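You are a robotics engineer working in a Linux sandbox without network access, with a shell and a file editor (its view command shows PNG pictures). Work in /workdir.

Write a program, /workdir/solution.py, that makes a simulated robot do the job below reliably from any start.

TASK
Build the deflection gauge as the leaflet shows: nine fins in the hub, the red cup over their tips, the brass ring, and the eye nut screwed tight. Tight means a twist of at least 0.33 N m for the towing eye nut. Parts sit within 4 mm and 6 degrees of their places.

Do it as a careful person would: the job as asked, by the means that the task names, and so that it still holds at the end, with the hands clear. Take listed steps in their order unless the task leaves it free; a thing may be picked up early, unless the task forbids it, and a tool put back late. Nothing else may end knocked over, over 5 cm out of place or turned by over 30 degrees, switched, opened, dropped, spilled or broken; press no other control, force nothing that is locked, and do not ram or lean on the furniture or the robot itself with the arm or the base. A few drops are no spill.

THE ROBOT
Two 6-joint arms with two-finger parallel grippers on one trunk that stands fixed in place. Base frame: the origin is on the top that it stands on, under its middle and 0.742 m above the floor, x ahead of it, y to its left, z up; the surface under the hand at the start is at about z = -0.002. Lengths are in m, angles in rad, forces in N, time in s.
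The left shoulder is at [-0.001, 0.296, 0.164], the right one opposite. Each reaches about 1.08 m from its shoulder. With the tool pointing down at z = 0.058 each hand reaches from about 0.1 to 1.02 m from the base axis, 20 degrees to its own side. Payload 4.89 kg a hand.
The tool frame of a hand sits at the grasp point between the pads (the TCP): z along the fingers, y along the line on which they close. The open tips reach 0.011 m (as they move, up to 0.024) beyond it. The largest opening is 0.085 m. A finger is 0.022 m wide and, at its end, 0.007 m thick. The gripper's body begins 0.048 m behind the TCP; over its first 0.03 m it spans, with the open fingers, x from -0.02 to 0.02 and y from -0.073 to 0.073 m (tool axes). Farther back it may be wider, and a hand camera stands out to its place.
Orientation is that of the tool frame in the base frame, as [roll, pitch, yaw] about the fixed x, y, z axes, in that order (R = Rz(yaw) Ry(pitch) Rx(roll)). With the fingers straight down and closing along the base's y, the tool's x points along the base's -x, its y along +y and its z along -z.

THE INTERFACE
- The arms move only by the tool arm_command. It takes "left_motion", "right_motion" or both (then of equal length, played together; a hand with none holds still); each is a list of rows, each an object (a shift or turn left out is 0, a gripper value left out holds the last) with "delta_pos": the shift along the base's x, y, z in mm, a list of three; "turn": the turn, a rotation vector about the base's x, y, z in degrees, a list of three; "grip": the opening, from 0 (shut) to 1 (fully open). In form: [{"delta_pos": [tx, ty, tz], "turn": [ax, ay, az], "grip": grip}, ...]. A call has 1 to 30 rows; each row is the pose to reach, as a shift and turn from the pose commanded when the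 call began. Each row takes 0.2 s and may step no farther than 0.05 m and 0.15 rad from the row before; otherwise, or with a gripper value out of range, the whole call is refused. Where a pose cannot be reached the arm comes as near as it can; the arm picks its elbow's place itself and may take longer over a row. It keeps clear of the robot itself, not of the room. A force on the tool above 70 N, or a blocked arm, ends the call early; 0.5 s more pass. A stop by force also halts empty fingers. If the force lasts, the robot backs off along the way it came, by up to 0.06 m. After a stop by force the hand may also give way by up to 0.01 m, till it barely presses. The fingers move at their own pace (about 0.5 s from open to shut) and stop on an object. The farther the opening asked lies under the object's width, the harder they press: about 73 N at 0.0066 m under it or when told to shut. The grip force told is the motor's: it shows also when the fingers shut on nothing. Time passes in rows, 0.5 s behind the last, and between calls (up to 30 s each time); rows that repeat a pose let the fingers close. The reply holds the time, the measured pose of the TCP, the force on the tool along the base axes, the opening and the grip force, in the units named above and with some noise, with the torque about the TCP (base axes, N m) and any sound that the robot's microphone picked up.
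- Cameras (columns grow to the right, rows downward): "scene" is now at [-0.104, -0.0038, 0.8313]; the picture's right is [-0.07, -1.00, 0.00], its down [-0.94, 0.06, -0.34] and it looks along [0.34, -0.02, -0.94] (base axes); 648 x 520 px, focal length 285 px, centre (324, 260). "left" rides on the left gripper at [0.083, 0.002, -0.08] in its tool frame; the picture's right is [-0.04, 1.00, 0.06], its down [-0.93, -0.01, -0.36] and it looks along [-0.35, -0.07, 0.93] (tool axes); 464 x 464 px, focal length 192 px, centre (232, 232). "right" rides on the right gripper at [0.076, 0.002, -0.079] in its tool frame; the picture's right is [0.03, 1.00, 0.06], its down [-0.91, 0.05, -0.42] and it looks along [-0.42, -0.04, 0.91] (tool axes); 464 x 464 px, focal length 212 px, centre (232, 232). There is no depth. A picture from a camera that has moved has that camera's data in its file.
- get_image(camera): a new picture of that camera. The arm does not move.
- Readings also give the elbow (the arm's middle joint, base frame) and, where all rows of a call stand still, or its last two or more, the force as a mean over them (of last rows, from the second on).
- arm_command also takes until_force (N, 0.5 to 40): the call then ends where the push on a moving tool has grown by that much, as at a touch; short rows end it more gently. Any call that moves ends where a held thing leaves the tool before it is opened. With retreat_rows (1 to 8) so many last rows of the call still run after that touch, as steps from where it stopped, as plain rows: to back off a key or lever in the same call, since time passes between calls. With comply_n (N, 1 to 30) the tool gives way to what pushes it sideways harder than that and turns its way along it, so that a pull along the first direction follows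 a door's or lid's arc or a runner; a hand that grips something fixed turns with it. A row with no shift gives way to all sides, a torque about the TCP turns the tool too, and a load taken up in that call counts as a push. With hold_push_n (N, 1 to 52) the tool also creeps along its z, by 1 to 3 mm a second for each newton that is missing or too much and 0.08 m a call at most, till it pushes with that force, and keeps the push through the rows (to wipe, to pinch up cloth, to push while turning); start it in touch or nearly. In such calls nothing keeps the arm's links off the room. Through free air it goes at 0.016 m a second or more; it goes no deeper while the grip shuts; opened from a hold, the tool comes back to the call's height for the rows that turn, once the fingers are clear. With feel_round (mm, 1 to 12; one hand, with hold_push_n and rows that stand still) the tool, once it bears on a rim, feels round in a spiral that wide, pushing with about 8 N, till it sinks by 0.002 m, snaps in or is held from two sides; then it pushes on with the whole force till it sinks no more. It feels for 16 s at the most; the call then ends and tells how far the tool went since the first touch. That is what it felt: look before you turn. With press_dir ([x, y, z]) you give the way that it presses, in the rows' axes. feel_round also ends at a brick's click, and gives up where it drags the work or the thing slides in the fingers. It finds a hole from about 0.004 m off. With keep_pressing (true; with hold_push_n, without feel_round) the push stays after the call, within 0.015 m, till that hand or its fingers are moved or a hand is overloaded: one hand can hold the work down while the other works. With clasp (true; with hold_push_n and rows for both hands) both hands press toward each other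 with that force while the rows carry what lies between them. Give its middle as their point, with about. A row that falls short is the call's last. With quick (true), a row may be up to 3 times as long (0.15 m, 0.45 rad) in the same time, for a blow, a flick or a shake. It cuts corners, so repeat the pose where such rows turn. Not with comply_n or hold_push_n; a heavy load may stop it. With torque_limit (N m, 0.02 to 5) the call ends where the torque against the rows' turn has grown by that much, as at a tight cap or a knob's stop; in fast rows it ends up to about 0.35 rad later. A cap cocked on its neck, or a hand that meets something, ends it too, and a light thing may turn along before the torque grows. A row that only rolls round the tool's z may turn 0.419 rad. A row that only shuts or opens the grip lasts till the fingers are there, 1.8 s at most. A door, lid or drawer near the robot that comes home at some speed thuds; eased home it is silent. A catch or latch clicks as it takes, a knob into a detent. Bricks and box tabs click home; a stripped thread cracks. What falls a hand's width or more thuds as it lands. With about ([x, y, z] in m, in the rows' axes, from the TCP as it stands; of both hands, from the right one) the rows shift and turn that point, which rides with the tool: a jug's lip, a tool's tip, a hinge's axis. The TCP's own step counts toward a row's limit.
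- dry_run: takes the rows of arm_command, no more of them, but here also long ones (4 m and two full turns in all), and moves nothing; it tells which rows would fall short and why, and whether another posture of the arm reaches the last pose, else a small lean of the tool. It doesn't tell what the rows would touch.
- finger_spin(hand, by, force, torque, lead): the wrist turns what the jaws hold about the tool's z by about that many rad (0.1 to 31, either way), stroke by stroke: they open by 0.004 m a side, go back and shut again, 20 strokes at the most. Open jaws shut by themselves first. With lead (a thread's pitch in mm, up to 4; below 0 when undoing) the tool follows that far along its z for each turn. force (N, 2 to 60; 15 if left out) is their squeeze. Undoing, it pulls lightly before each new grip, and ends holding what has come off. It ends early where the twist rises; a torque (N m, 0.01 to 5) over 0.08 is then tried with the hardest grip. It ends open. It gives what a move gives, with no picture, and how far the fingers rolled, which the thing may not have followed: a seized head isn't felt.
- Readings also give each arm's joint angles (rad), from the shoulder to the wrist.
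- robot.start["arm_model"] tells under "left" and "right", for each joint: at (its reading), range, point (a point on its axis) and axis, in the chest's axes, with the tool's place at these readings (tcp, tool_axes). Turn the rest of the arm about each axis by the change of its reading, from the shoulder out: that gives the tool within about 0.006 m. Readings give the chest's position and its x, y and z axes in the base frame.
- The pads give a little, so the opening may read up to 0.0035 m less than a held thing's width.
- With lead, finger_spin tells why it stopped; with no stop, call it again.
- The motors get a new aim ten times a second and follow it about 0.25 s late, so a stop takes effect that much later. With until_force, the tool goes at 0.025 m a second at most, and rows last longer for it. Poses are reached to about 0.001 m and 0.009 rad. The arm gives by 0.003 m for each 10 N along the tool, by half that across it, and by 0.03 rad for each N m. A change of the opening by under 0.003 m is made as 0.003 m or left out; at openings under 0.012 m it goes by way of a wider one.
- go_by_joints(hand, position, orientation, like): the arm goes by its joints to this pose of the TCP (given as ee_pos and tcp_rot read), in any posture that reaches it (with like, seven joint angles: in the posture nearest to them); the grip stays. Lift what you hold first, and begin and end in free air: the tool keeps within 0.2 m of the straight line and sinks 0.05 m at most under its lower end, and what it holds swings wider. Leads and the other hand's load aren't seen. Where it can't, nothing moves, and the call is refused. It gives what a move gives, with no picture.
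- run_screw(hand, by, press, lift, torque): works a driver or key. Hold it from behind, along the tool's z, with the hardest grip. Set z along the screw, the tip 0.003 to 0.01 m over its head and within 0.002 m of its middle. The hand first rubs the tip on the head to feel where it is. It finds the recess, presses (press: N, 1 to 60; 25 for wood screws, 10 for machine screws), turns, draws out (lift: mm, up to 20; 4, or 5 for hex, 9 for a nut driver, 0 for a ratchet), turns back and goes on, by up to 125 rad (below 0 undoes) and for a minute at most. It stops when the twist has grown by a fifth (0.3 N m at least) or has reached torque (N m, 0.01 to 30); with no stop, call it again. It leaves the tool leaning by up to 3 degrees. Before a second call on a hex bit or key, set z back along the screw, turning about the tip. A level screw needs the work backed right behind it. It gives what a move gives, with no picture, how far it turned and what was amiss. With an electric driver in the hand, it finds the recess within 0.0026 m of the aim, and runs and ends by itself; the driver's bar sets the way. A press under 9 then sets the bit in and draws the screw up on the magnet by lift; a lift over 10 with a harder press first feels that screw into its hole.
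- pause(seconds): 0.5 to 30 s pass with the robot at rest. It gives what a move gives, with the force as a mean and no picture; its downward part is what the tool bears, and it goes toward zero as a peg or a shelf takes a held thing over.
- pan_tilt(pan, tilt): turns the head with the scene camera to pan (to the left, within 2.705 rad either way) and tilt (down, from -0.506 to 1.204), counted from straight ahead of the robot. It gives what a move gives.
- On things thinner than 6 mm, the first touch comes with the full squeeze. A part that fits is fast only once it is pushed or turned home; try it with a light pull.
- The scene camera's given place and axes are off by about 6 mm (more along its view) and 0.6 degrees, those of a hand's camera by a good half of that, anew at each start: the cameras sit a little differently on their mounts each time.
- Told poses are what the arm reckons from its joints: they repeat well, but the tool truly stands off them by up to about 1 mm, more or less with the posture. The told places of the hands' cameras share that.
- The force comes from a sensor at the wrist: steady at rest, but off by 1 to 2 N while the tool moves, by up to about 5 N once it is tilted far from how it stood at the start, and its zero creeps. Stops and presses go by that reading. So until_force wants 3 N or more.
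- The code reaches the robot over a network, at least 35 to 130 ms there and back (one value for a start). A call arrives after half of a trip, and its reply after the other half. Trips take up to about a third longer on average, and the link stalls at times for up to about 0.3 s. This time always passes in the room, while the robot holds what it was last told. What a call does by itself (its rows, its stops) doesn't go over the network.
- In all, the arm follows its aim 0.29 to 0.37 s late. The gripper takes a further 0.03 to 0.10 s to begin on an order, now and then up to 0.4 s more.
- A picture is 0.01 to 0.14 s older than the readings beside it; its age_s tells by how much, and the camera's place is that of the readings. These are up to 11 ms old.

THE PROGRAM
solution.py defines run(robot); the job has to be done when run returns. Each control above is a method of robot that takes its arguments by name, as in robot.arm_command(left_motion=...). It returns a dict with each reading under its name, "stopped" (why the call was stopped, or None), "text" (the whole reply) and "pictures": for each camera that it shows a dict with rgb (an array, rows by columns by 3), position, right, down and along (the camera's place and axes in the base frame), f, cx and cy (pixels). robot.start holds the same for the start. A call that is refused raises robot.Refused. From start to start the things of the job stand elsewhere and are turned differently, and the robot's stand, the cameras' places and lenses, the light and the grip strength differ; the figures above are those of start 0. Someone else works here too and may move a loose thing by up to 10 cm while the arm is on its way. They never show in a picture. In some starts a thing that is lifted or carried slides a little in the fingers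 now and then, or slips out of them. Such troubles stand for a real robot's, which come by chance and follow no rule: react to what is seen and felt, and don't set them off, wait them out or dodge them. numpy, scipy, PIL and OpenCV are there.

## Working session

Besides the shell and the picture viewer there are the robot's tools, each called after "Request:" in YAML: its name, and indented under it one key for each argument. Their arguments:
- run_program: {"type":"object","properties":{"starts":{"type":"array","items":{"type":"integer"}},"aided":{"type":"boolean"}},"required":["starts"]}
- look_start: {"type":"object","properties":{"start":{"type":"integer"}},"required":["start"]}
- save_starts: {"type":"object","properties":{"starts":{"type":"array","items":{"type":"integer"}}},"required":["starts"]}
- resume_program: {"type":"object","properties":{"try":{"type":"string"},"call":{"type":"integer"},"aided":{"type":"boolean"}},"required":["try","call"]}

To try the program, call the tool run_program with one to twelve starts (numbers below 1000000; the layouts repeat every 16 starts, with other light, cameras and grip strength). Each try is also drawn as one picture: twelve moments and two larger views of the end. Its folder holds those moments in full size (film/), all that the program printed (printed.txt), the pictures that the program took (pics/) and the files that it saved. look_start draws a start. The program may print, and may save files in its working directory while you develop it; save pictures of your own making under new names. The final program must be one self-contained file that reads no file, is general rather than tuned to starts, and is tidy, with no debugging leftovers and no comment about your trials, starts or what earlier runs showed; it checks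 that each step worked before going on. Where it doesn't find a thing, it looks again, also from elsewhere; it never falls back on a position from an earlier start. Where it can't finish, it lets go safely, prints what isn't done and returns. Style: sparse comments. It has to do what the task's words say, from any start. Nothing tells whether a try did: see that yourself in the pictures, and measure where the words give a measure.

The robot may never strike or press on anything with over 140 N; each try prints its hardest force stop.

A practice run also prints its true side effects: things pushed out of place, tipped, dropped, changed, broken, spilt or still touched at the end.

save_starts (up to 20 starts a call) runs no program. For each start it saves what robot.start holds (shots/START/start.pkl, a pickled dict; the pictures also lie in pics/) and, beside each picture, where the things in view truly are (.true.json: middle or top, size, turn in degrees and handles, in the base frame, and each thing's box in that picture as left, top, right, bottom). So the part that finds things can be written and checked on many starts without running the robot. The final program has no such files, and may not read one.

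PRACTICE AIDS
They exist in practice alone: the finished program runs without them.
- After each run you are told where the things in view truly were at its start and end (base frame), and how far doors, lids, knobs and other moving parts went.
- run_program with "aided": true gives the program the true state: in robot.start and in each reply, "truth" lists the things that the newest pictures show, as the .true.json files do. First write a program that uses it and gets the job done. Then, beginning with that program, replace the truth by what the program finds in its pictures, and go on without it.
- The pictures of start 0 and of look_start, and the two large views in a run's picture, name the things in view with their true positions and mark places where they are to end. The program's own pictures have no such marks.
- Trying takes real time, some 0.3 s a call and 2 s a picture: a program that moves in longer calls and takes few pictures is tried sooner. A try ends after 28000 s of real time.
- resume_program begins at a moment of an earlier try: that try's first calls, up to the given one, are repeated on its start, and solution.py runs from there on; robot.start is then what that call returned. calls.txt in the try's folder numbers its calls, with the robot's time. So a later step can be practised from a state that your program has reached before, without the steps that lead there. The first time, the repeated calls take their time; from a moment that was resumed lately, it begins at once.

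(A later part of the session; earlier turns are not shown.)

```bash
cd /workdir; cat src/h_cell.py src/f_things.py
```

```text
# ---------------------------------------------------------------- what is where

POSSIBLE, LIKELY, SURE = 0.28, 0.4, 0.5
SEARCH_SPOTS = (0.05, 0.12), (0.05, 0.3), (0.27, 0.12), (0.29, 0.36), (0.25, 0.6), (0.5, 0.3)


def around(point, reach):
    return point[:2] + [[-reach], [reach]]


def lookout(hand, q1, out, target, roll):
    """A posture with the given first joint whose camera looks from high up toward a target."""
    ahead, side = np.array([np.cos(q1), np.sin(q1), 0]), np.array([-np.sin(q1), np.cos(q1), 0])
    wrist = (SHOULDER * (1, 1, 0) + SIDE_STEP * side + out * ahead + (HIGH + HAND) * Z) * MIRROR[hand]
    lean = np.cross(-Z, unit(target - wrist))
    z = turn(unit(lean) * min(np.arcsin(np.linalg.norm(lean)), 0.6)) @ -Z
    q = joints_for(hand, pose((*(wrist + HAND * z)[:2], HIGH), axes_from(-ahead * MIRROR[hand], z)))
    return None if q is None else np.append(q[:5], roll)


class Cell:
    """The robot and what it knows of the bench."""

    def __init__(self, robot):
        self.robot, self.now, self.rng = robot, robot.start, np.random.default_rng(0)
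        self.arms = {hand: Arm(self, hand) for hand in HANDS}
        self.bench, self.bounds, self.things, self.missing = -0.005, BOUNDS, [], {}
        self.hub, self.fins, self.cup, self.ring, self.nut = None, [], None, None, None
        self.hub_place = np.zeros(3)

    def solids(self, skip=()):
        return [solid for thing in self.things if thing not in skip for solid in thing.solids()]

    def room(self, skip=()):
        """The bench, the things on it, and the space in which a missing thing may well be."""
        unknown = [drum(x, y, 0, high, radius) for thing, (x, y, _) in self.missing.items() for high, radius in thing.scatter]
        if self.nut in self.missing:
            unknown.append(drum(*self.hub.centre[:2], 0, 0.28, 0.03))
        return [block(pose(Z * (self.bench - 0.05)), (2, 2, 0.05))] + self.bounds + unknown + self.solids(skip)

    def seated(self):
        return [thing for thing in self.things if thing.seat is not None]

    def racks(self):
        return [thing for thing in self.things if isinstance(thing, Rack)]

    def fins_at(self, T):
        return [fin for fin in self.fins if fin in self.things and not self.holder(fin) and gap(T, fin.T)[0] < 0.012]

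    def group(self, thing):
        """A thing and the parts that sit on it."""
        if isinstance(thing, Rack):
            return [thing] + [fin for slot in thing.slots for fin in self.fins_at(thing.T @ slot)]
        return [thing] + (self.seated() if thing is self.hub else [])

    def whole_shape(self, thing):
        return sum((part.shape.placed(grown(inverse(thing.T) @ part.T, 1 / thing.size)) for part in self.group(thing)), Shape())

    def free_arms(self):
        return [arm for arm in self.arms.values() if not arm.load]

    def holder(self, thing):
        return next((arm for arm in self.arms.values() if arm.load is thing), None)

    def seats(self, part):
        """Poses on the hub where the part may go next, each with a cost."""
        if not isinstance(part, Fin):
            height = {self.cup: CUP_SEAT, self.ring: RING_SEAT, self.nut: NUT_SEAT}[part]
            return [(0.0, T) for T in spun(pose(Z * height * part.size), 16)]
        slots = [grown(seat, part.size) for seat in HUB_SEATS]
        filled = [any(fin.seat is not None and np.allclose(fin.seat, T) for fin in self.fins) for T in slots]
        return [(0.0 if filled[k - 1] or not any(filled) else 3.0 if filled[(k + 1) % FINS] else 6.0, slots[k])
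                for k in range(FINS) if not filled[k]]

    def fold(self):
        """Lifts both hands high and draws them in, without sweeping the shoulders over the bench."""
        for arm in self.arms.values():
            arm.shift(Z * max(0.0, HIGH - arm.tool[2, 3]), 0.03, opening=0.016)
        for arm in self.arms.values():
            q, usual = arm.joints, joints_for(arm.hand, arm.tool)
            folded = np.array([q[0], -0.6, 2.0, 1.4, np.pi / 2, np.clip(q[5], -2.9, 2.9)])
            if usual is not None and np.abs(usual - q).max() < 0.1 and q[0] < 1.1:
                arm.follow(eased(arm.hand, q, folded))
                continue
            for folded[0] in (q[0], min(q[0], 1.0)):
                T = tool_at(arm.hand, folded)
                self.now = self.robot.go_by_joints(
                    hand=arm.hand, position=T[:3, 3].tolist(), like=np.insert(folded, 2, 0).tolist(),
                    orientation=Rotation.from_matrix(T[:3, :3]).as_euler("xyz").tolist())

    def look_round(self, arm):
        views, q1 = [], arm.joints[0]
        rolls = np.linspace(2.6, -2.6, 7) * (1 if arm.joints[5] > 0 else -1)
        for roll, out, y in zip(rolls, (0.25, 0.5, 0.25, 0.38, 0.25, 0.5, 0.25), (-0.25, -0.25, 0, 0.25, -0.3, 0, 0.2)):
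            for more in (0, 0.04, -0.05, 0.08, -0.1):
                q = lookout(arm.hand, q1, out + more, (0.17, y, 0) * MIRROR[arm.hand], roll)
                if q is not None and abs(q[1]) < 0.7 and arm.space().leeway(np.linspace(arm.joints, q, 20)) > 0.015:
                    calls = eased(arm.hand, arm.joints, q)
                    arm.follow(calls[:-1] + [calls[-1] + calls[-1][-1:]])
                    views.append(arm.picture())
                    break
        return views

    def survey(self):
        self.fold()
        views, self.things = [], []
        for least_q1 in (-np.pi, 0.3, 0.9):
            heights = []
            for arm in self.arms.values():
                if arm.joints[0] < least_q1:
                    arm.travel(np.array([least_q1, -0.5, 1.9, 1.4, np.pi / 2, arm.joints[5]]))
                views += self.look_round(arm)
                heights.append(calibrate([view for view in views if view.hand == arm.hand], self.bench))
            self.bench = np.average([z for z, _ in heights], weights=[matches + 1 for _, matches in heights])
            hub = find_hub(views, self.bench)
            size = hub.size if hub.score > 0.35 else 0.96
            racks = find_racks(views, self.bench, size)
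            self.hub, self.fins = Hub(hub.T, size), [Fin(fit.T, size) for rack in racks for fit in rack[1:]]
            self.things = [Rack(rack[0].T, size, len(rack) - 1) for rack in racks] + self.fins
            self.things += [self.hub] * int(hub.score > 0.35)
            leaflet = find_leaflet(views, self.bench, self.solids() + FIXED)
            if leaflet:
                self.things.append(Leaflet(leaflet.T, leaflet.size))
                self.bounds = BOUNDS + self.things[-1].surroundings()
            if self.hub in self.things and len(self.fins) >= FINS and (leaflet or least_q1 > 0):
                break
        else:
            raise Mishap("the hub or some of the fins are nowhere to be seen")
        self.cup, self.ring, self.nut = (kind(pose((0.1, 0, self.bench)), size) for kind in (Cup, Ring, Nut))
        self.missing = {part: part.centre for part in (self.cup, self.ring, self.nut)
                        if not self.adopt(part, *self.find(part, views, BENCH_AREA))}

    def look_about(self, point, radius, count, distances, skip, facing=Z):
        """Views from several sides of what lies around a point."""
        def merit(back):
            novelty = min([0.8] + [np.linalg.norm(back - unit(view.eye - point)) for view in views])
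            return novelty * (back[2] > 0.7 and abs(back @ facing) > 0.45)

        views = []
        for _ in range(count):
            arms = sorted(self.arms.values(), key=lambda arm: (bool(arm.load), np.linalg.norm(arm.tool[:3, 3] - point)))
            views += itertools.islice(filter(None, (arm.look(point, radius, distances, merit, skip) for arm in arms)), 1)
        return views

    def find(self, thing, views, area):
        """Seeks a thing in the free slots, then on the bench; gives the worth and the pose of the best fit."""
        group, size = self.group(thing), thing.size
        blockers, solids = self.blockers(group), self.solids(group) + FIXED + self.bounds
        fits = [Fit(thing.shape, T, size, in_slot(T, size, 0.08), views, blockers).search().refine()
                for T, _ in self.berths(thing)]
        found = [(0.0, None)] + [(worth_of(fit, thing), fit.T) for fit in fits]
        if max(map(first, found)) < SURE:
            found += find_loose(thing, self.whole_shape(thing), views, self.bench, area, solids, blockers)
        return max(found, key=first)

    def adopt(self, thing, worth, T, least=LIKELY):
        """Takes a thing to be in a pose if the fit is worth enough, and tells whether it is."""
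        if worth >= least:
            self.put(thing, T)
            thing.seat = next((seat for G, seat in self.berths(thing) if np.all(np.less(gap(G, T), (0.003, 0.07 + 0.1 * thing.small)))), None)
            self.things += [thing] * (thing not in self.things)
        return worth >= least

    def berths(self, thing):
        """Poses off the bench into which a thing may have fallen, each with its seat if that is on the hub."""
        if isinstance(thing, Fin):
            slots = [rack.T @ slot for rack in self.racks() for slot in rack.slots]
            slots = [T for T in slots if self.fins_at(T) in ([], [thing])]
            return [(T, None) for T in slots] + [(self.hub.T @ seat, seat) for _, seat in self.seats(thing)]
        if thing is self.nut:
            seats = [T for sunk in (0.001, 0.004) for T in spun(pose(Z * (STUD_TOP * thing.size - sunk)), 16, np.pi)]
            return [(self.hub.T @ seat, seat) for seat in seats if self.ring.seat is not None]
        return [(self.hub.T @ seat, seat) for _, seat in self.seats(thing)[:1]] if thing.small else []

    def review(self, views):
        """Follows racks that the views show to have been shifted."""
        for rack in self.racks():
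            shape, blockers = self.whole_shape(rack), self.blockers(self.group(rack))
            fit = Fit(shape, rack.T, rack.size, on_bench(rack.T, 0.004, 0.04), views, blockers).search().refine()
            if fit.count > 150 and fit.score > 0.35:
                self.put(rack, fit.T)
            elif fit.count > 150:
                self.adopt(rack, *self.find(rack, views, around(rack.centre, 0.15)))

    def examine(self, thing, views):
        """A closer look at where a thing seems to be; gives what find gives."""
        facing, radius = (thing.T[:3, 1], 0.04) if isinstance(thing, Fin) else (Z, 0.02)
        try:
            close = self.look_about(thing.centre, radius, 2, (0.18, 0.24, 0.32, 0.4), self.group(thing), facing)
        finally:
            self.things.remove(thing)
            thing.seat = None
        return self.find(thing, close + nearest_views(views, thing.centre, 3 - len(close)), around(thing.centre, 0.03))

    def search(self, thing):
        """Looks for a thing where it was last, then all over the bench."""
        for arm in self.arms.values():
            arm.rise()
        last, views, best = np.append(self.missing[thing][:2], self.bench + 0.03), [], (0.0, None)
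        spots = [np.array([x, y * side, last[2]]) for x, y in SEARCH_SPOTS for side in (-1, 1)]
        for spot in [last] + sorted(spots, key=lambda spot: np.linalg.norm(spot - last)):
            fresh = self.look_about(spot, 0.07, 3 if spot is last else 2, (0.26, 0.33, 0.4), self.group(thing))
            if fresh:
                views = nearest_views(views, spot, 2) + fresh
                self.review(views)
                if self.adopt(thing, *self.find(thing, views, around(spot, 0.14)), POSSIBLE):
                    best = max(best, self.examine(thing, views), key=first)
                if best[0] >= SURE:
                    break
        if not self.adopt(thing, *best):
            raise Mishap(f"the {thing.name} is nowhere to be seen")
        del self.missing[thing]

    def put(self, thing, T):
        change = T @ inverse(thing.T)
        for part in self.group(thing):
            part.T = change @ part.T if part.seat is None else T @ part.seat
        thing.T = T

    def blockers(self, skip):
        return np.vstack([thing.faces for thing in self.things if thing not in skip])

    def sight(self, thing, view):
        """Brings a thing's pose up to date from one close view; tells whether the thing is there."""
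        if self.holder(thing):
            slack = Slack(pose(thing.centre), 0.0015, 0.03)
        elif isinstance(thing, Fin) and thing.upright:
            slack = in_slot(thing.T, thing.size, 0.02)
        else:
            slack = on_bench(pose(thing.centre), 0.003, 0.08)
        fit = Fit(self.whole_shape(thing), thing.T, thing.size, slack, [view], self.blockers(self.group(thing)))
        if worth_of(fit.search((4, 2, 1)).refine(), thing) < 0.3:
            return False
        self.put(thing, fit.T)
        if thing is self.hub:  # the fins have play, so only the hub's own edges tell its exact place
            fit = Fit(HUB_BASE, thing.T, thing.size, on_bench(thing.T, 0.001, 0.02), [view], self.blockers([thing]))
            self.put(thing, fit.refine((2.5, 1.5)).T)
        return True

    def lose(self, thing, how="is no longer where it was"):
        thing.seat = None
        self.things.remove(thing)
        self.missing[thing] = thing.centre
        raise Mishap(f"the {thing.name} {how}")


# ---------------------------------------------------------------- the things and how they can be held

Grasp = collections.namedtuple("Grasp", "T width opening cost seating", defaults=[True])


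def pinch(tips, width, play, cost):
    """The grasp that brings the finger tips to a pose."""
    return Grasp(tips @ pose(-Z * finger_reach(width)), width, min(width + play, FULL_OPEN), cost)


def round_grasps(floor, width, pitches=(0, 0.3, -0.3, 0.6, -0.6)):
    """Grasps across an upright cylinder that keep the finger tips above a floor."""
    return [pinch(tool_down(Z * (floor + 0.005 * abs(pitch)), yaw, pitch) @ pose(-X * 0.006 * np.sign(pitch)),
                  width, 0.014, 1.5 * abs(pitch))
            for pitch in pitches for yaw in np.arange(24) * np.pi / 12]


def rim_grasps(height, width, pitches):
    """Grasps across a cylinder that come from its side."""
    return [pinch(tool_down(Z * height, yaw, pitch * side) @ pose(Z * 0.008), width, 0.016, 0.5)
            for pitch in pitches for side in (-1, 1) for yaw in np.arange(12) * np.pi / 6]


def leaning_tips(yaws):
    """Leans and poses of the finger tips that have their lowest corner at the origin."""
    return [(abs(pitch), tool_down(0 * Z, yaw, pitch) @ pose(-X * 0.011 * np.sign(pitch)))
            for yaw in yaws for pitch in np.arange(-3, 4) * 0.3]


def slab(a, b, depth, half):
    """A block that lies to the left of the edge from a to b, both given as (x, z) in mm."""
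    a, b = (np.array([x, 0, z]) * MM for x, z in (a, b))
    inward = np.cross(unit(b - a), Y)
    return block(pose((a + b + inward * depth * MM) / 2, axes_from(b - a, inward)),
                 (np.linalg.norm(b - a) / 2, half * MM, depth * MM / 2))


class Thing:
    name, shape, body, middle, tint, scatter = "", None, (), np.zeros(3), None, ()
    spans = ()  # where it can be pinched as it lies: middle, angle to its z axis and width

    def __init__(self, T, size):
        self.T, self.size, self.seat = T, size, None

    @property
    def centre(self):
        return apply(self.T, self.middle * self.size)

    @property
    def faces(self):
        return faces_of(self.shape, self.T, self.size)

    @property
    def small(self):
        return self.tint is not None

    @property
    def upright(self):
        return self.T[2, 2] > 0.9

    def solids(self):
        return [(grown(frame, self.size) @ inverse(self.T), half * self.size, rim * self.size, is_round)
                for frame, half, rim, is_round in self.body]

    def balls(self, T):
        points = np.vstack([self.shape.edges[:, 0], self.shape.chords[:, 0]])
        points = points[np.unique(np.round(points / 0.014), axis=0, return_index=True)[1]]
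        return np.column_stack([apply(T, points * self.size), np.full(len(points), 0.002)])

    def rests(self):
        """For each face that it may lie on: its pose on the bench, and how many headings look different."""
        return [(np.eye(4), 1)]

    def grasps(self):
        """Grasps, in its own frame, with which it can be put in its place."""
        return []

    def passing_grasps(self):
        """Grasps with which it can only be handed to the other hand."""
        return []

    def sliding_grasps(self, floor):
        """Grasps that only serve to slide it along the bench, the hand leaning as need be."""
        heading = np.arctan2(self.T[1, 2], self.T[0, 2])
        return [pinch(inverse(self.T) @ shifted(T, (*apply(self.T, np.multiply(middle, self.size))[:2], floor)),
                      width * self.size, 0.012, lean)
                for middle, angle, width in self.spans if np.ptp(self.faces[..., 2]) < 0.035
                for lean, T in leaning_tips(heading + angle + np.array([0, np.pi]))]

    def pushes(self, floor, direction):
        """Stand-ins for grasps: the shut fingers just behind it, from where they can push it along the bench."""
        balls, pushes = hand_balls(0.0), []
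        behind = np.append(self.centre[:2], floor) - np.outer(np.arange(0.12, 0, -0.003), direction)
        for lean, T in leaning_tips(np.arange(12) * np.pi / 6):
            push = pinch(T, 0.0, 0.0, 2 + lean)
            gaps = solid_distances(behind[:, None] + apply(push.T, balls[:, :3]), self.solids()) - balls[:, 3:]
            pushes.append(push._replace(T=inverse(self.T) @ shifted(push.T, behind[np.argmax(gaps.min((1, 2)) < 0.006)])))
        return pushes


class Leaflet(Thing):
    name, shape = "leaflet", LEAFLET
    body = slab((97.5, 0), (0, 269), 8, 215), slab((0, 269), (-97.5, 0), 8, 215), slab((-50, 0), (50, 0), 130, 215)

    def surroundings(self):
        """The wall behind it, and the back of the bench to its sides, where other things are kept."""
        T = flat_pose(*self.T[:3, 3], yaw_of(self.T) + np.pi * (self.T[:2, 0] @ self.T[:2, 3] < 0))
        solids = [block(T @ pose((0.46, 0, 0.5)), (0.3, 2, 1))]
        solids += [block(T @ pose((0.14, y, 0)), (0.2, 0.3, 0.11)) for y in (-0.63, 0.63)]
        return [solid for solid in solids if solid_distances(SHOULDER * [(1, 1, 0), (1, -1, 0)], [solid]).min() > 0.1]


class Rack(Thing):
    name, middle = "rack", Z * HUB_TOP

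    def __init__(self, T, size, slots):
        super().__init__(T, size)
        self.shape, self.slots = rack_shape(slots), [grown(seat, size) for seat in rack_seats(slots)]
        half = self.shape.faces[..., 1].max() / MM
        self.body = slab((-36, 0), (36, 0), 8, half), slab((-28, 0), (22.2, 0), 33, half)

    def rests(self):
        return [(np.eye(4), 72)]


class Hub(Thing):
    name, shape, middle, scatter = "hub", HUB, Z * HUB_TOP, [(0.22, 0.18)]
    body = drum(0, 0, 0, HUB_TOP, HUB_RADIUS), drum(0, 0, 0, 0.194, 0.0102), drum(0, 0, 0, STUD_TOP, 0.0055)

    def rests(self):
        return [(np.eye(4), 36)]

    def grasps(self):
        by_stud = [grasp._replace(cost=2) for grasp in round_grasps(NUT_SEAT * self.size + 0.002, 0.011 * self.size, [0])]
        return round_grasps(0.171 * self.size, 0.0204 * self.size, (0, 0.3, -0.3)) + by_stud


class Fin(Thing):
    name, shape, middle = "fin", FIN, np.array([0.028, 0, 0.085])
    scatter = (0.19, 0.06), (0.18, 0.12), (0.17, 0.18)
    spans = ((0.03, 0, 0.07), 0, 0.06), ((0.03, 0, 0.102), 0, 0.06), ((0.00925, 0, 0.008), 0, 0.0185)
    body = (slab((0, 160), (0, 0), 8.1, 2.5), slab((0, 147), (0, 24), 28, 2.5), slab((60, 45), (60, 112), 35, 2.5),
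            slab((60, 112), (27, 147), 24, 2.5))

    def face_grasps(self, x, z, leans, cost=0.0):
        return [pinch(tool_down(np.array([x, 0, z]) * self.size, yaw, lean * np.cos(yaw)) @ pose(Z * 0.018),
                      0.005 * self.size, 0.011, cost + 2 * abs(lean - leans[0]) + yaw / 2)
                for lean in leans for yaw in (0, np.pi)]

    def grasps(self):
        return self.face_grasps(0.034, 0.129, (0.1, 0.2, 0.45, 0.75)) + self.face_grasps(0.04, 0.13, (0, -0.15, -0.3), 0.5)

    def steadying_grasps(self):
        return self.face_grasps(0.054, 0.098, (1.0, 0.8, 1.2))

    def passing_grasps(self):
        across = [pose(np.array([0.03, 0, z]) * self.size, axes_from(Z * end, Y * side)) @ pose(Z * 0.0012)
                  for z in (0.072, 0.1) for end in (-1, 1) for side in (-1, 1)]
        return ([pinch(T, 0.06 * self.size, 0.014, 0) for T in across] + self.face_grasps(0.04, 0.08, (1.6, 1.2, 2.0))
                + [grasp for z in (0.06, 0.085) for grasp in self.face_grasps(0.0, z, (-1.6, -1.3, -1.9, -0.9, -2.3))])


class Cup(Thing):
    name, shape, middle, tint = "red cup", CUP, Z * 0.014, (0.3, 0.0)
    body = drum(0, 0, 0, 0.016, 0.0303), drum(0, 0, 0, 0.0305, 0.0177)
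    OVER = pose(Z * 0.0305, turn(X * np.pi))

    def rests(self):
        return [(np.eye(4), 1), (self.OVER, 1), (pose((-0.011, 0, 0.0326), turn(Y * 2.223)), 12),
                (pose((-0.014, 0, 0.0303), turn(Y * np.pi / 2)), 12)]

    def grasps(self):
        return round_grasps(0.018 * self.size + 0.002, 0.0354 * self.size)

    def passing_grasps(self):
        over, width = grown(self.OVER, self.size), 0.0606 * self.size
        return ([grasp._replace(T=over @ grasp.T) for grasp in round_grasps(0.019 * self.size, width)]
                + rim_grasps(0.005 * self.size, width, (1.57, 2.1)))


class Ring(Thing):
    name, shape, middle, tint = "brass ring", RING, Z * 0.005, (0.0, -0.3)
    body = [drum(0, 0, 0, 0.01, 0.0186)]

    def rests(self):
        return [(np.eye(4), 1), (pose((-0.005, 0, 0.0186), turn(Y * np.pi / 2)), 11)]

    def grasps(self):
        return round_grasps(0.002, 0.0372 * self.size)

    def passing_grasps(self):
        return rim_grasps(0.003 * self.size, 0.0372 * self.size, (1.57, 1.2, 1.95))


class Nut(Thing):
    name, shape, middle, tint = "eye nut", NUT, Z * 0.0371, (0.0, 1.0)
    spans = [(Z * 0.006, 0, 0.0288), (Z * 0.03, np.pi / 2, 0.0598)] + [(Z * 0.0371, k / 2, 0.0449) for k in (-1, 0, 1)]
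    body = drum(0, 0, 0, 0.02, 0.0144), block(pose(Z * 0.037), (0.0051, 0.022, 0.022))

    def rests(self):
        return [(pose((-0.0362, 0, 0.0178), turn(Y * 1.792) @ turn(Z * np.pi)), 12), (np.eye(4), 12)]

    def grasps(self):
        return [pinch(tool_down(Z * (0.0207 * self.size + 0.002), yaw), 0.0102 * self.size, 0.02, 0)
                for yaw in (-np.pi / 2, np.pi / 2)]

    def passing_grasps(self):
        collar = pose(Z * (0.0155 * self.size - 0.011))
        return [pinch(collar @ pose(axes=turn(Z * (side + roll)) @ turn(Y * lean) @ axes_from(Z * end, -X)) @ pose(Z * 0.006),
                      0.0288 * self.size, 0.014, abs(roll) + abs(lean) + 0.2 * end)
                for side in (0, np.pi) for roll in (0, 0.25, -0.25) for lean in (0, 0.3, 0.6, -0.2) for end in (-1, 1)]


def worth_of(fit, thing):
    colour = standing_out(fit, thing.tint) if thing.small else 0.0
    return fit.score * min(1.0, fit.count / (35 + 15 * len(fit.views))) + colour


def find_loose(thing, shape, views, bench, area, solids, blockers):
    """The likeliest poses, with their worth, in which a thing may rest within an area."""
    def rated(fit, doubt=0.0):
        centre = apply(fit.T, middle)
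        return worth_of(fit, thing) - doubt - 2.5 * (centre[2] - lowest) - (solid_distances(centre, solids).min() < 0), fit

    size, middle, fits = thing.size, thing.middle * thing.size, []
    if isinstance(thing, Fin):
        return [(worth_of(fit, thing) - 0.08, fit.T) for fit in find_stray_fin(views, size, bench, area, solids, blockers)]
    lowest = bench + apply(thing.rests()[0][0], thing.middle)[2] * size
    for floor, (rest, headings) in itertools.product((0, HUB_TOP * size)[:1 + thing.small], thing.rests()):
        rest = shifted(grown(rest, size), Z * (bench + floor))
        level = Level(views, apply(rest, middle)[2], area)
        free, under = (clearances(level.grid + Z * (z - level.z), solids) for z in (level.z, bench + floor))
        for T in level.likely(shape, size, spun(rest, headings), 2 if floor else 7, (free > 0.002) & (under * floor < 1e-4)):
            centre = apply(T, middle)
            near, slack = nearest_views(views, centre, 6), on_bench(pose(centre), 0.002, 0.15)
            turned = [Fit(shape, turned_about(T, centre, Z * yaw), size, slack, near, blockers)
                      for yaw in np.linspace(0, 2 * np.pi, min(headings, 12), endpoint=False)]
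            fits += sorted(turned, key=lambda fit: fit.search((2, 2, 1), 150).refine((2.5, 1.5)).score)[-3:]
    found = sorted(map(rated, fits), key=first)
    for _, fit in found[-6:] * thing.small:  # it may lean on something
        slack = Slack(pose(apply(fit.T, middle)), 0.004, 0.3)
        found.append(rated(Fit(shape, fit.T, size, slack, fit.views, blockers).search().refine(), 0.1))
    return [(worth, fit.T) for worth, fit in found]
```

```bash
cd /workdir; cat src/i_job.py
```

```text
# ---------------------------------------------------------------- the job

def way_in(T):
    """The tool's poses on its way to a grasp."""
    return [T @ pose(-Z * back) for back in (0.07, 0.045, 0.02, 0.0)]


def way_out(thing):
    """The shift that takes a thing out of its slot or off the bench."""
    return 0.05 * (thing.T[:3, 2] if thing.upright else Z)


def tightness(space, poses):
    """A cost that grows as the arm's way through the poses gets narrower or nearer to its limits."""
    rows = space.straight(poses)
    leeway, robot_gap = (-1.0, -1.0) if rows is None else space.margins(rows)
    if leeway < 0.001:
        return np.inf
    out = np.hypot(*(chain("right", rows)[0][:, 3, :2] - SHOULDER[:2]).T).min()
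    limit = np.minimum(rows - JOINT_LOW, JOINT_HIGH - rows).min()
    return np.maximum([0.01 - leeway, 0.035 - robot_gap, 0.22 - out, 0.15 - limit], 0) @ (150, 30, 20, 5)


def passing(part):
    return [grasp._replace(seating=False) for grasp in part.passing_grasps()]


def in_pad_plane(T):
    """What is left of a small offset in the tool's frame once the pads have shut."""
    return pose(T[:3, 3] * (1, 0, 1), turn(turn_vector(T[:3, :3]) * Y))


PITCH, TWIST = 0.00175, 0.6


class Job(Cell):
    POKES = np.array([(0, 0), (7, 0), (-7, 0), (0, 6), (0, -6), (14, 0), (-14, 0), (8, 6), (-8, -6), (8, -6), (-8, 6)]) * 1e-4

    def way_down(self, part, hold, seat):
        """The tool's poses on the way to a seat: well clear of it, just above its mouth, and home."""
        if isinstance(part, Fin):
            shifts = (0.018, 0, 0.07), (0, 0, SLOT_DEPTH * part.size + 0.005), (0, 0, 0)
        else:
            mouth = STUD_TOP * part.size - seat[2, 3]
            shifts = Z * (mouth + 0.03), Z * (mouth + 0.004), Z * 0
        return [self.hub.T @ seat @ pose(shift) @ inverse(hold) for shift in shifts]

    def ways_to_seat(self, arm, part, hold, opening):
        space = arm.space(opening, [part], alone=True)
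        loaded = arm.space(opening, [self.hub] + self.seated(), part, hold, alone=True)
        options = []
        for cost, seat in self.seats(part):
            poses = self.way_down(part, hold, seat)
            cost += tightness(space, poses)
            if cost < np.inf and tightness(loaded, poses) < np.inf:
                q = joints_for(arm.hand, poses[0])
                unwound = abs(q[5] * MIRROR[arm.hand][1] + 2.7) if part is self.nut else 0.0
                options += [(cost + unwound + 0.2 * joint_travel(q, arm.joints), seat)] * int(arm.can_swing(q[0]))
        return sorted(options, key=first)

    def ways_to_grip(self, thing, grasps, lift):
        options = []
        for arm in self.free_arms():
            spaces = {opening: arm.space(opening, [thing], alone=not arm.other.load)
                      for opening in {grasp.opening for grasp in grasps}}
            for grasp in grasps:
                poses = way_in(thing.T @ grasp.T)
                cost = grasp.cost + tightness(spaces[grasp.opening], poses + [shifted(poses[-1], lift)])
                if cost < np.inf:
                    q = joints_for(arm.hand, poses[0])
                    options += [(cost + 0.3 * joint_travel(q, arm.joints), arm, thing, grasp)] * int(arm.can_swing(q[0]))
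        return sorted(options, key=first)

    def take(self, arm, thing, grasp, onward=()):
        """Goes over a thing, looks at it once more and shuts the fingers on it; False if there is no way to it."""
        if not arm.reach([*way_in(thing.T @ grasp.T), *onward], grasp.opening):
            return False
        before, seen = thing.T, thing if thing.seat is None else self.hub
        if not self.sight(seen, arm.picture()) and arm.other.load is not thing:
            self.lose(seen)
        if gap(before @ grasp.T, thing.T @ grasp.T)[0] > 0.006:
            raise Mishap(f"the {thing.name} has shifted")
        poses = way_in(thing.T @ grasp.T)
        arm.move(poses[1], 0.01)
        if arm.move(poses[-1], 0.005, until_force=5):
            arm.grip(0.0)
            if abs(arm.width - grasp.width) < 0.0025:
                arm.carry(thing, in_pad_plane(inverse(arm.tool) @ poses[-1]) @ inverse(grasp.T))
                arm.seating = grasp.seating
                return True
            arm.grip(grasp.opening)
        arm.move(poses[0], 0.01)
        if thing.seat is None and arm.other.load is not thing:
            self.lose(thing, "was missed by the fingers")
        raise Mishap(f"the fingers did not get hold of the {thing.name}")

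    def let_go(self, arm, play=0.012):
        arm.carry(None)
        arm.grip(arm.width + play)
        arm.move(way_in(arm.tool)[0], 0.01)

    def meeting(self, giver, part, hold, opening):
        """A pose of the part in the air and a grasp with which the other hand can take it over and seat it."""
        taker, given, best = giver.other, hand_balls(opening), (np.inf, None)

        def apart(grasp):
            taking = hand_balls(grasp.opening)
            between = apply(hold @ grasp.T, taking[:, :3])[:, None] - given[:, :3]
            return (np.linalg.norm(between, axis=-1) - taking[:, 3:] - given[:, 3]).min()

        grasps = sorted((grasp for grasp in part.grasps() if apart(grasp) > 0.001), key=lambda grasp: grasp.cost)[:8]
        grasps = [grasp for grasp in grasps if self.ways_to_seat(taker, part, inverse(grasp.T), grasp.opening)]
        grasps = grasps or [grasp for grasp in passing(part) if apart(grasp) > 0.001]
        giving = giver.space(opening, load=part, hold=hold, alone=True)
        for grasp in itertools.islice(itertools.cycle(grasps), 300):
            a, b = inverse(hold)[:3, 2], grasp.T[:3, 2]
            R = axes_from(-Z, Y * MIRROR[giver.hand]) @ axes_from(a + b + self.rng.normal(0, 0.1, 3), a - b).T
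            T = pose(self.rng.uniform((0.12, -0.25, 0.1), (0.34, 0.25, 0.42)), turn(self.rng.normal(0, 0.35, 3)) @ R)
            poses = way_in(T @ inverse(hold))
            cost = tightness(giving, poses) + T[2, 3]
            if cost < best[0]:
                q = joints_for(giver.hand, poses[-1])
                taking = Space(taker.hand, hand_balls(grasp.opening), giving.room, arm_solids(giver.hand, q, opening)[:-2])
                cost += tightness(taking, way_in(T @ grasp.T))
                if cost < best[0]:
                    cost += 30 * max(0.0, 0.03 - min(giving.leeway(q), taking.leeway(joints_for(taker.hand, T @ grasp.T))))
                    best = min(best, (cost, (T, grasp)), key=first)
        return best[1]

    def hand_over(self, giver):
        part = giver.load
        for _ in range(4):
            meeting = self.meeting(giver, part, giver.hold, giver.width + 0.012)
            if meeting and giver.reach(way_in(meeting[0] @ inverse(giver.hold))[::-1]):
                self.measure_hold(giver, giver.picture())
                if self.take(giver.other, part, meeting[1]):
                    self.let_go(giver)
                    return giver.other
        raise Mishap(f"the {part.name} cannot be passed to the other hand")

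    def fetch(self, parts):
        """Picks up one of the parts, unless one is held already, and gives the arm that can seat it."""
        arm = next((arm for arm in self.arms.values() if arm.load in parts), None) or self.pick_up(parts)
        for _ in range(4):
            if arm.seating and self.ways_to_seat(arm, arm.load, arm.hold, arm.width + 0.012):
                return arm
            arm = self.hand_over(arm)
        raise Mishap(f"neither hand can bring the {arm.load.name} to its place")

    def pick_up(self, parts):
        for seating in (True, False):
            options = []
            for part in parts:
                grasps = part.grasps() + ([] if seating else passing(part))
                grips = self.ways_to_grip(part, grasps, way_out(part))
                # parts near the hub go first, and so do fins whose grip leaves no room for their neighbours there
                late = 5 * min(np.linalg.norm((part.centre - self.hub.centre)[:2]), 0.2)
                late += 10 * any(grasp.T[0, 2] < 0.05 for *_, grasp in grips)
                for cost, arm, _, grasp in grips[:24 // len(parts) + 3]:
                    ways = self.ways_to_seat(arm, part, inverse(grasp.T), grasp.opening) if seating else [(0.0,)]
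                    options += [(cost + late + way[0], arm, part, grasp) for way in ways[:1]]
            for _, arm, part, grasp in sorted(options, key=first)[:12]:
                if (seating or self.meeting(arm, part, inverse(grasp.T), grasp.opening)) and self.take(arm, part, grasp):
                    arm.shift(way_out(part), 0.008)
                    return arm
        part = min(parts, key=lambda part: part.upright)
        for shift in self.ways_into_open(part):
            grasps = part.sliding_grasps(self.bench + 0.0015) + part.pushes(self.bench + 0.0015, unit(shift))
            if self.carry_low(part, grasps, shift, 0.0005):
                self.lose(part, "had to be slid into the open")
        if self.move_hub(part):
            self.hub_place = self.hub.centre
            raise Mishap(f"the hub had to make way for the {part.name}")
        raise Mishap(f"no hand can get at the {part.name}")

    def ways_into_open(self, part):
        """Free shifts along the bench, first those that leave a hand the most room above a part."""
        solids, points = self.solids([part]) + FIXED, part.balls(part.T)[:, :3]
        middle, options = BENCH_AREA.mean(0), []
        for shift in np.vstack([spokes(16)[1:] * length for length in (0.03, 0.06, 0.09)]):
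            gaps = solid_distances(points + np.linspace(0, 1, 10)[:, None, None] * shift, solids).min((1, 2))
            out = [np.linalg.norm((place[:2] - middle) * (1, 0.4)) for place in (part.centre, part.centre + shift)]
            if out[1] < max(out[0], 0.13) and gaps.min() >= min(gaps[0] - 0.001, 0.004):
                room = solid_distances(part.centre + shift + np.outer((0, 0.1, 0.2), Z), solids).min(1) + (0.05, 0, 0)
                options.append((0.1 * out[1] - room.min(), shift))
        return [shift for _, shift in sorted(options, key=first)[:12]]

    def carry_low(self, thing, grasps, shift, lift):
        """Moves a thing by a shift just above the bench; False if no hand can."""
        for _, arm, _, grasp in self.ways_to_grip(thing, grasps, 0 * Z)[:50]:
            T = thing.T @ grasp.T
            onward = line(T, shifted(T, shift), max(0.015, np.linalg.norm(shift) / 12)) + way_in(shifted(T, shift))[::-1]
            space = arm.space(grasp.opening, self.group(thing), alone=not arm.other.load)
            if tightness(space, onward) < tightness(space, [T]) + 0.7 and self.take(arm, thing, grasp, onward):
                start = thing.T
                try:
                    arm.shift(Z * lift, 0.003)
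                    arm.shift(shift, 0.005, until_force=10)
                    arm.shift(-Z * lift, 0.0015, until_force=20)
                finally:
                    self.put(thing, shifted(start, (thing.T - start)[:3, 3] * (1, 1, 0)))
                    self.let_go(arm, grasp.opening - grasp.width)
                return True
        return False

    def slid(self, arm, view):
        """The best fit of a load that may have slid or swung between the pads."""
        part, blockers, pads = arm.load, self.blockers([arm.load]), arm.tool @ pose(Z * 0.01)
        slack = Slack(pads, (0.003, 0.0003 if view.hand == arm.hand else 0.001, 0.003), (0.002, 0.06, 0.002))
        guesses = [shifted(part.T, -Z * drop) for drop in np.arange(5) * 0.007]
        guesses += [turned_about(T, pads[:3, 3], pads[:3, 1] * swing)
                    for T in guesses[:3:2] for swing in (-0.4, -0.2, 0.2, 0.4)]
        fits = [Fit(part.shape, T, part.size, slack, [view], blockers).search().refine() for T in guesses]
        return max(fits, key=lambda fit: fit.score - 0.15 * gap(fit.T, part.T)[1])

    def measure_hold(self, arm, view):
        fit = self.slid(arm, view)
        if fit.score > 0.35:
            arm.carry(arm.load, in_pad_plane(inverse(arm.tool) @ fit.T @ inverse(arm.hold)) @ arm.hold)

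    def trim_hold(self, arm, view):
        """Lets the load share the errors of the view in which the hub was measured."""
        part, slack = arm.load, Slack(arm.tool, (0.0005, 0.0003, 0.0003), 0.002)
        fit = Fit(part.shape, part.T, part.size, slack, [view], self.blockers([part])).refine((2.5, 1.5))
        arm.carry(part, inverse(arm.tool) @ fit.T)

    def bring(self, arm, doubtful):
        """Takes the load over its seat and aligns it there by eye; gives the seat."""
        part = arm.load
        if doubtful:
            across = arm.tool[:3, 1]
            view = arm.other.look(part.centre, 0.02, (0.17, 0.22, 0.3), lambda back: abs(back @ across) - 0.55, [part])
            self.measure_hold(arm, view or arm.picture())
        for _, seat in self.ways_to_seat(arm, part, arm.hold, arm.width + 0.012)[:4]:
            if arm.reach(self.way_down(part, arm.hold, seat)):
                view = arm.picture()
                if not self.sight(self.hub, view):
                    self.lose(self.hub)
                if not doubtful and gap(self.slid(arm, view).T, part.T)[0] > 0.0025:
                    return self.bring(arm, True)
                self.trim_hold(arm, view)
                return seat
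        raise Mishap(f"there is no free way to the hub with the {part.name}")

    def lower(self, arm, home, heights, force):
        """Lowers the tool through heights above a pose till it bears; gives the height at which it did."""
        if arm.move(shifted(home, Z * heights[0]), 0.005, until_force=4):
            arm.play([shifted(home, Z * height) for height in heights], until_force=force)
        return arm.tool[2, 3] - home[2, 3]

    def seat_part(self, parts, push_home):
        self.place_hub()
        arm = self.fetch(parts)
        for attempt in range(3):
            seat = self.bring(arm, attempt > 0)
            clear, mouth, home = self.way_down(arm.load, arm.hold, seat)
            if push_home(arm, home, mouth[2, 3] - home[2, 3], attempt):
                arm.load.seat = seat
                return arm
            arm.shift(Z * max(0.003, mouth[2, 3] - arm.tool[2, 3]), 0.005)
            arm.move(clear, 0.01)
        raise Mishap(f"the {arm.load.name} does not go into its place")

    def poke_fin(self, arm, home, mouth, attempt):
        heights = np.concatenate([mouth - MM * np.arange(10), np.linspace(mouth - 0.012, 0.003, 5), 0.002 - MM * np.arange(13)])
        for offset in self.POKES[:len(self.POKES) if attempt else 1]:
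            height = self.lower(arm, shifted(home, arm.load.T[:3, :2] @ offset), heights, 3.5)
            if height < mouth - 0.011 or height > mouth:
                return abs(height) < 0.003 and bool(self.now["stopped"])
            arm.shift(Z * 0.005, 0.005)
        return False

    def slide_on(self, arm, home, mouth, _):
        """Lowers a round part over the shaft, giving way to where the shaft pushes it."""
        free, height = arm.reads("contact_force"), mouth
        for _ in range(6):
            height = self.lower(arm, home, np.linspace(height, -0.007, int(min(height / MM + 7, 28))), 5)
            if height < 0.002 or height > mouth:
                return abs(height + 0.001) < 0.003 and bool(self.now["stopped"])
            push = (arm.reads("contact_force") - free) * (1, 1, 0)
            home, height = shifted(home, unit(push) * min(0.0003 * np.linalg.norm(push), 0.0008)), height + 0.002
            arm.shift(Z * 0.003, 0.003)
        return False

    def leave(self, arm, T):
        """Lets go of a seated part and makes sure that it stays in a pose."""
        part = arm.load
        self.let_go(arm)
        part.T = T
        if not self.sight(part, arm.picture()):
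            if not any(self.sight(part, view) for view in self.look_about(part.centre, 0.02, 2, (0.2, 0.28), self.group(self.hub))):
                self.lose(part, "did not stay in its place")
        part.T = T

    def set_part(self, parts, push_home):
        arm = self.seat_part(parts, push_home)
        self.leave(arm, self.hub.T @ arm.load.seat)

    def set_fins(self, count):
        while sum(fin.seat is not None for fin in self.fins) < count:
            self.set_part([fin for fin in self.fins if fin.seat is None], self.poke_fin)

    def set_round(self, part):
        if part.seat is None:
            self.set_part([part], self.slide_on)

    def roll(self, arm, angle, lead=PITCH, **options):
        """Turns the tool about the nut's axis; an angle over zero screws in."""
        axis, shares = self.nut.T[:3, 3], np.linspace(0, 1, int(abs(angle) / 0.115) + 3)[1:]
        return arm.play([shifted(turned_about(arm.tool, axis, -Z * angle * share), -Z * lead * angle * share / (2 * np.pi))
                         for share in shares], **options)

    def catch_thread(self, arm, home, mouth, _):
        """Sets the nut on the stud and turns it; tells whether it then holds against a light pull."""
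        free, unwound = arm.reads("contact_force"), arm.roll_left
        height = self.lower(arm, home, mouth - MM * np.arange(16), 4)
        if height > mouth - 0.001 or not self.now["stopped"]:
            return False
        if all(self.roll(arm, unwound / 2, hold_push_n=6, torque_limit=0.25) for _ in range(2)):
            sunk = arm.tool[2, 3]
            arm.shift(Z * 0.006, MM, until_force=12)
            if arm.tool[2, 3] < sunk + 0.0015:
                arm.relax(free)
                return True
        for share in (0.5, 1.0):
            self.roll(arm, (arm.roll_left - unwound) * share)
        return False

    def take_seated(self, choices):
        """Takes hold of a part on the hub; choices are parts, each with its grasps."""
        options = [way for part, grasps in choices for way in self.ways_to_grip(part, grasps, 0 * Z)]
        if not any(self.take(*option[1:]) for option in sorted(options, key=first)[:12]):
            raise Mishap(f"no free hand can get at the {choices[0][0].name} on the hub")

    def regrip(self, arm):
        """Takes the nut anew, half a turn back; gives what the wrist reads without a twist."""
        held = arm.tool
        arm.grip(0.06)
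        arm.move(held)
        self.roll(arm, -np.pi, 0.0)
        untwisted = arm.reads("moment")[2]
        arm.grip(0.0)
        return untwisted

    def pull_tight(self, arm, untwisted):
        while arm.roll_left > 0.1:
            self.roll(arm, 0.05)
            if arm.reads("moment")[2] - untwisted >= TWIST:
                return True
        return False

    def screw_nut(self):
        if self.nut.seat is None:
            self.seat_part([self.nut], self.catch_thread)
        if not self.holder(self.nut):
            self.take_seated([(self.nut, self.nut.grasps())])
        arm = self.holder(self.nut)
        if not arm.other.load:  # the gauge must not turn with the nut
            self.take_seated([(fin, fin.steadying_grasps()) for fin in self.fins])
        untwisted, snug = 0.0, False
        for _ in range(40):
            if arm.roll_left < 2.0:
                untwisted = self.regrip(arm)
            if snug and self.pull_tight(arm, untwisted):
                break
            snug = not snug and not self.roll(arm, min(arm.roll_left, np.pi), torque_limit=0.2)
        else:
            raise Mishap("the eye nut does not get tight")

    def check_nut(self):
        arm = self.holder(self.nut)
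        self.measure_hold(arm, arm.picture())
        if (self.nut.T - self.hub.T)[2, 3] > NUT_SEAT * self.nut.size + 0.0035:
            raise Mishap("the eye nut binds above its seat")

    def set_down(self, arm):
        """Lowers a loose part into a rack's free slot, or else onto a free spot of the bench."""
        part, space = arm.load, arm.space(arm.width + 0.012, [arm.load], alone=True)
        options = [(-1.0, T @ inverse(arm.hold)) for T, seat in self.berths(part) if seat is None]
        spots = level_grid((0.1, -0.3), (0.35, 0.31), 0.04, self.bench + 0.02).reshape(-1, 3)
        depth = max(apply(inverse(arm.tool), part.faces)[..., 2].max(), 0.027)
        for spot, clearance in zip(spots, solid_distances(spots, self.solids([part]) + FIXED).min(1)):
            options += [(-clearance, tool_down(spot + Z * (depth - 0.02), yaw)) for yaw in np.arange(4) * np.pi / 2]
        for _, T in sorted(options, key=first)[:60]:
            poses = [shifted(T, Z * height) for height in (0.07, 0.03, 0.0)]
            if tightness(space, poses) < np.inf and arm.reach(poses):
                self.poke_fin(arm, T, 0.03, isinstance(part, Fin))
                return

    def stand_back(self):
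        """Lets go of whatever is held, setting a loose part down first, and lifts both hands clear."""
        for arm in sorted(self.arms.values(), key=lambda arm: arm.load is not self.nut):
            if arm.load and arm.load.seat is None and arm.load is not arm.other.load:
                self.set_down(arm)
            if arm.load:
                self.let_go(arm, 0.03 if arm.load is self.nut else 0.012)
        for arm in self.arms.values():
            arm.rise()

    def hub_shifts(self, shunned):
        """Free shifts of the hub that give the fins and hands more room around it, best first."""
        size, start, group = self.hub.size, self.hub.T[:3, 3], self.group(self.hub)
        fixed = FIXED + [solid for thing in self.things if isinstance(thing, Leaflet) for solid in thing.solids()]
        loose = self.solids(group)
        hands = [drum(*part.centre[:2], 0, 0.15, 0.06) for part in (self.cup, self.ring, self.nut) if part not in group]
        circles = [spokes(18) * (out * size + more_out) + Z * (up * size + more_up) for out, up, more_out, more_up in (
            (HUB_RADIUS, 0.004, 0, 0), (0.075, 0.06, 0, 0), (0.075, 0.125, 0.012, 0),
            (0.05, 0.143, 0.1, 0.09), (0.05, 0.143, 0.118, 0.16))]
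        body, halo, options = np.vstack(circles[:min(len(group), 2)]), np.vstack(circles[1:]), []
        for place in [start, *level_grid((0.13, -0.16), (0.27, 0.161), 0.01, start[2]).reshape(-1, 3)]:
            gaps = solid_distances(np.linspace(start, place, 12)[:, None] + body, fixed + loose).min((1, 2))
            if gaps.min() >= min(gaps[0] - 0.001, 0.006):
                lack = [0.025 - solid_distances(place + halo, fixed).min(),
                        0.012 - solid_distances(place + halo, loose + hands).min(), abs(place[1]) - 0.1,
                        0.2 - np.linalg.norm(place - shunned.centre) if shunned else 0.0]
                options.append((np.maximum(lack, 0) @ (30, 6, 3, 12) + np.linalg.norm(place - start), place - start))
        return [shift for cost, shift in sorted(options, key=first)[:10] if cost + 0.1 < options[0][0]]

    def move_hub(self, shunned=None):
        return any(self.carry_low(self.hub, self.hub.grasps(), shift, 0.011) for shift in self.hub_shifts(shunned))

    def place_hub(self):
        """Sees to it that there is room around the hub, whenever it stands in a new place."""
        if np.linalg.norm(self.hub.centre - self.hub_place) > 0.02:
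            for _ in range(4):
                if not self.move_hub():
                    break
            self.hub_place = self.hub.centre

    def attempt(self, step, seeking=True):
        """Tries a step a few times; tells whether it got done."""
        for _ in range(9):
            try:
                while seeking and self.missing:
                    self.search(next(iter(self.missing)))
                step()
                return True
            except (Mishap, self.robot.Refused) as mishap:
                print(f"Trouble: {mishap}.")
        return False

    def steps(self):
        return [("finding the parts", self.survey),
                ("making room around the hub", self.place_hub),
                *((f"fin {k}", functools.partial(self.set_fins, k)) for k in range(1, FINS + 1)),
                ("the red cup", lambda: self.set_round(self.cup)),
                ("the brass ring", lambda: self.set_round(self.ring)),
                ("tightening the eye nut", self.screw_nut),
                ("seating the eye nut on the ring", self.check_nut)]


def run(robot):
    job = Job(robot)
    steps = job.steps()
    try:
        while steps and job.attempt(steps[0][1]):
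            del steps[0]
    finally:
        undone = [name for name, _ in steps] + ["standing back"] * (not job.attempt(job.stand_back, seeking=False))
        print(f"Not done: {', '.join(undone)}." if undone else "The gauge is built and the eye nut is tight.")
```

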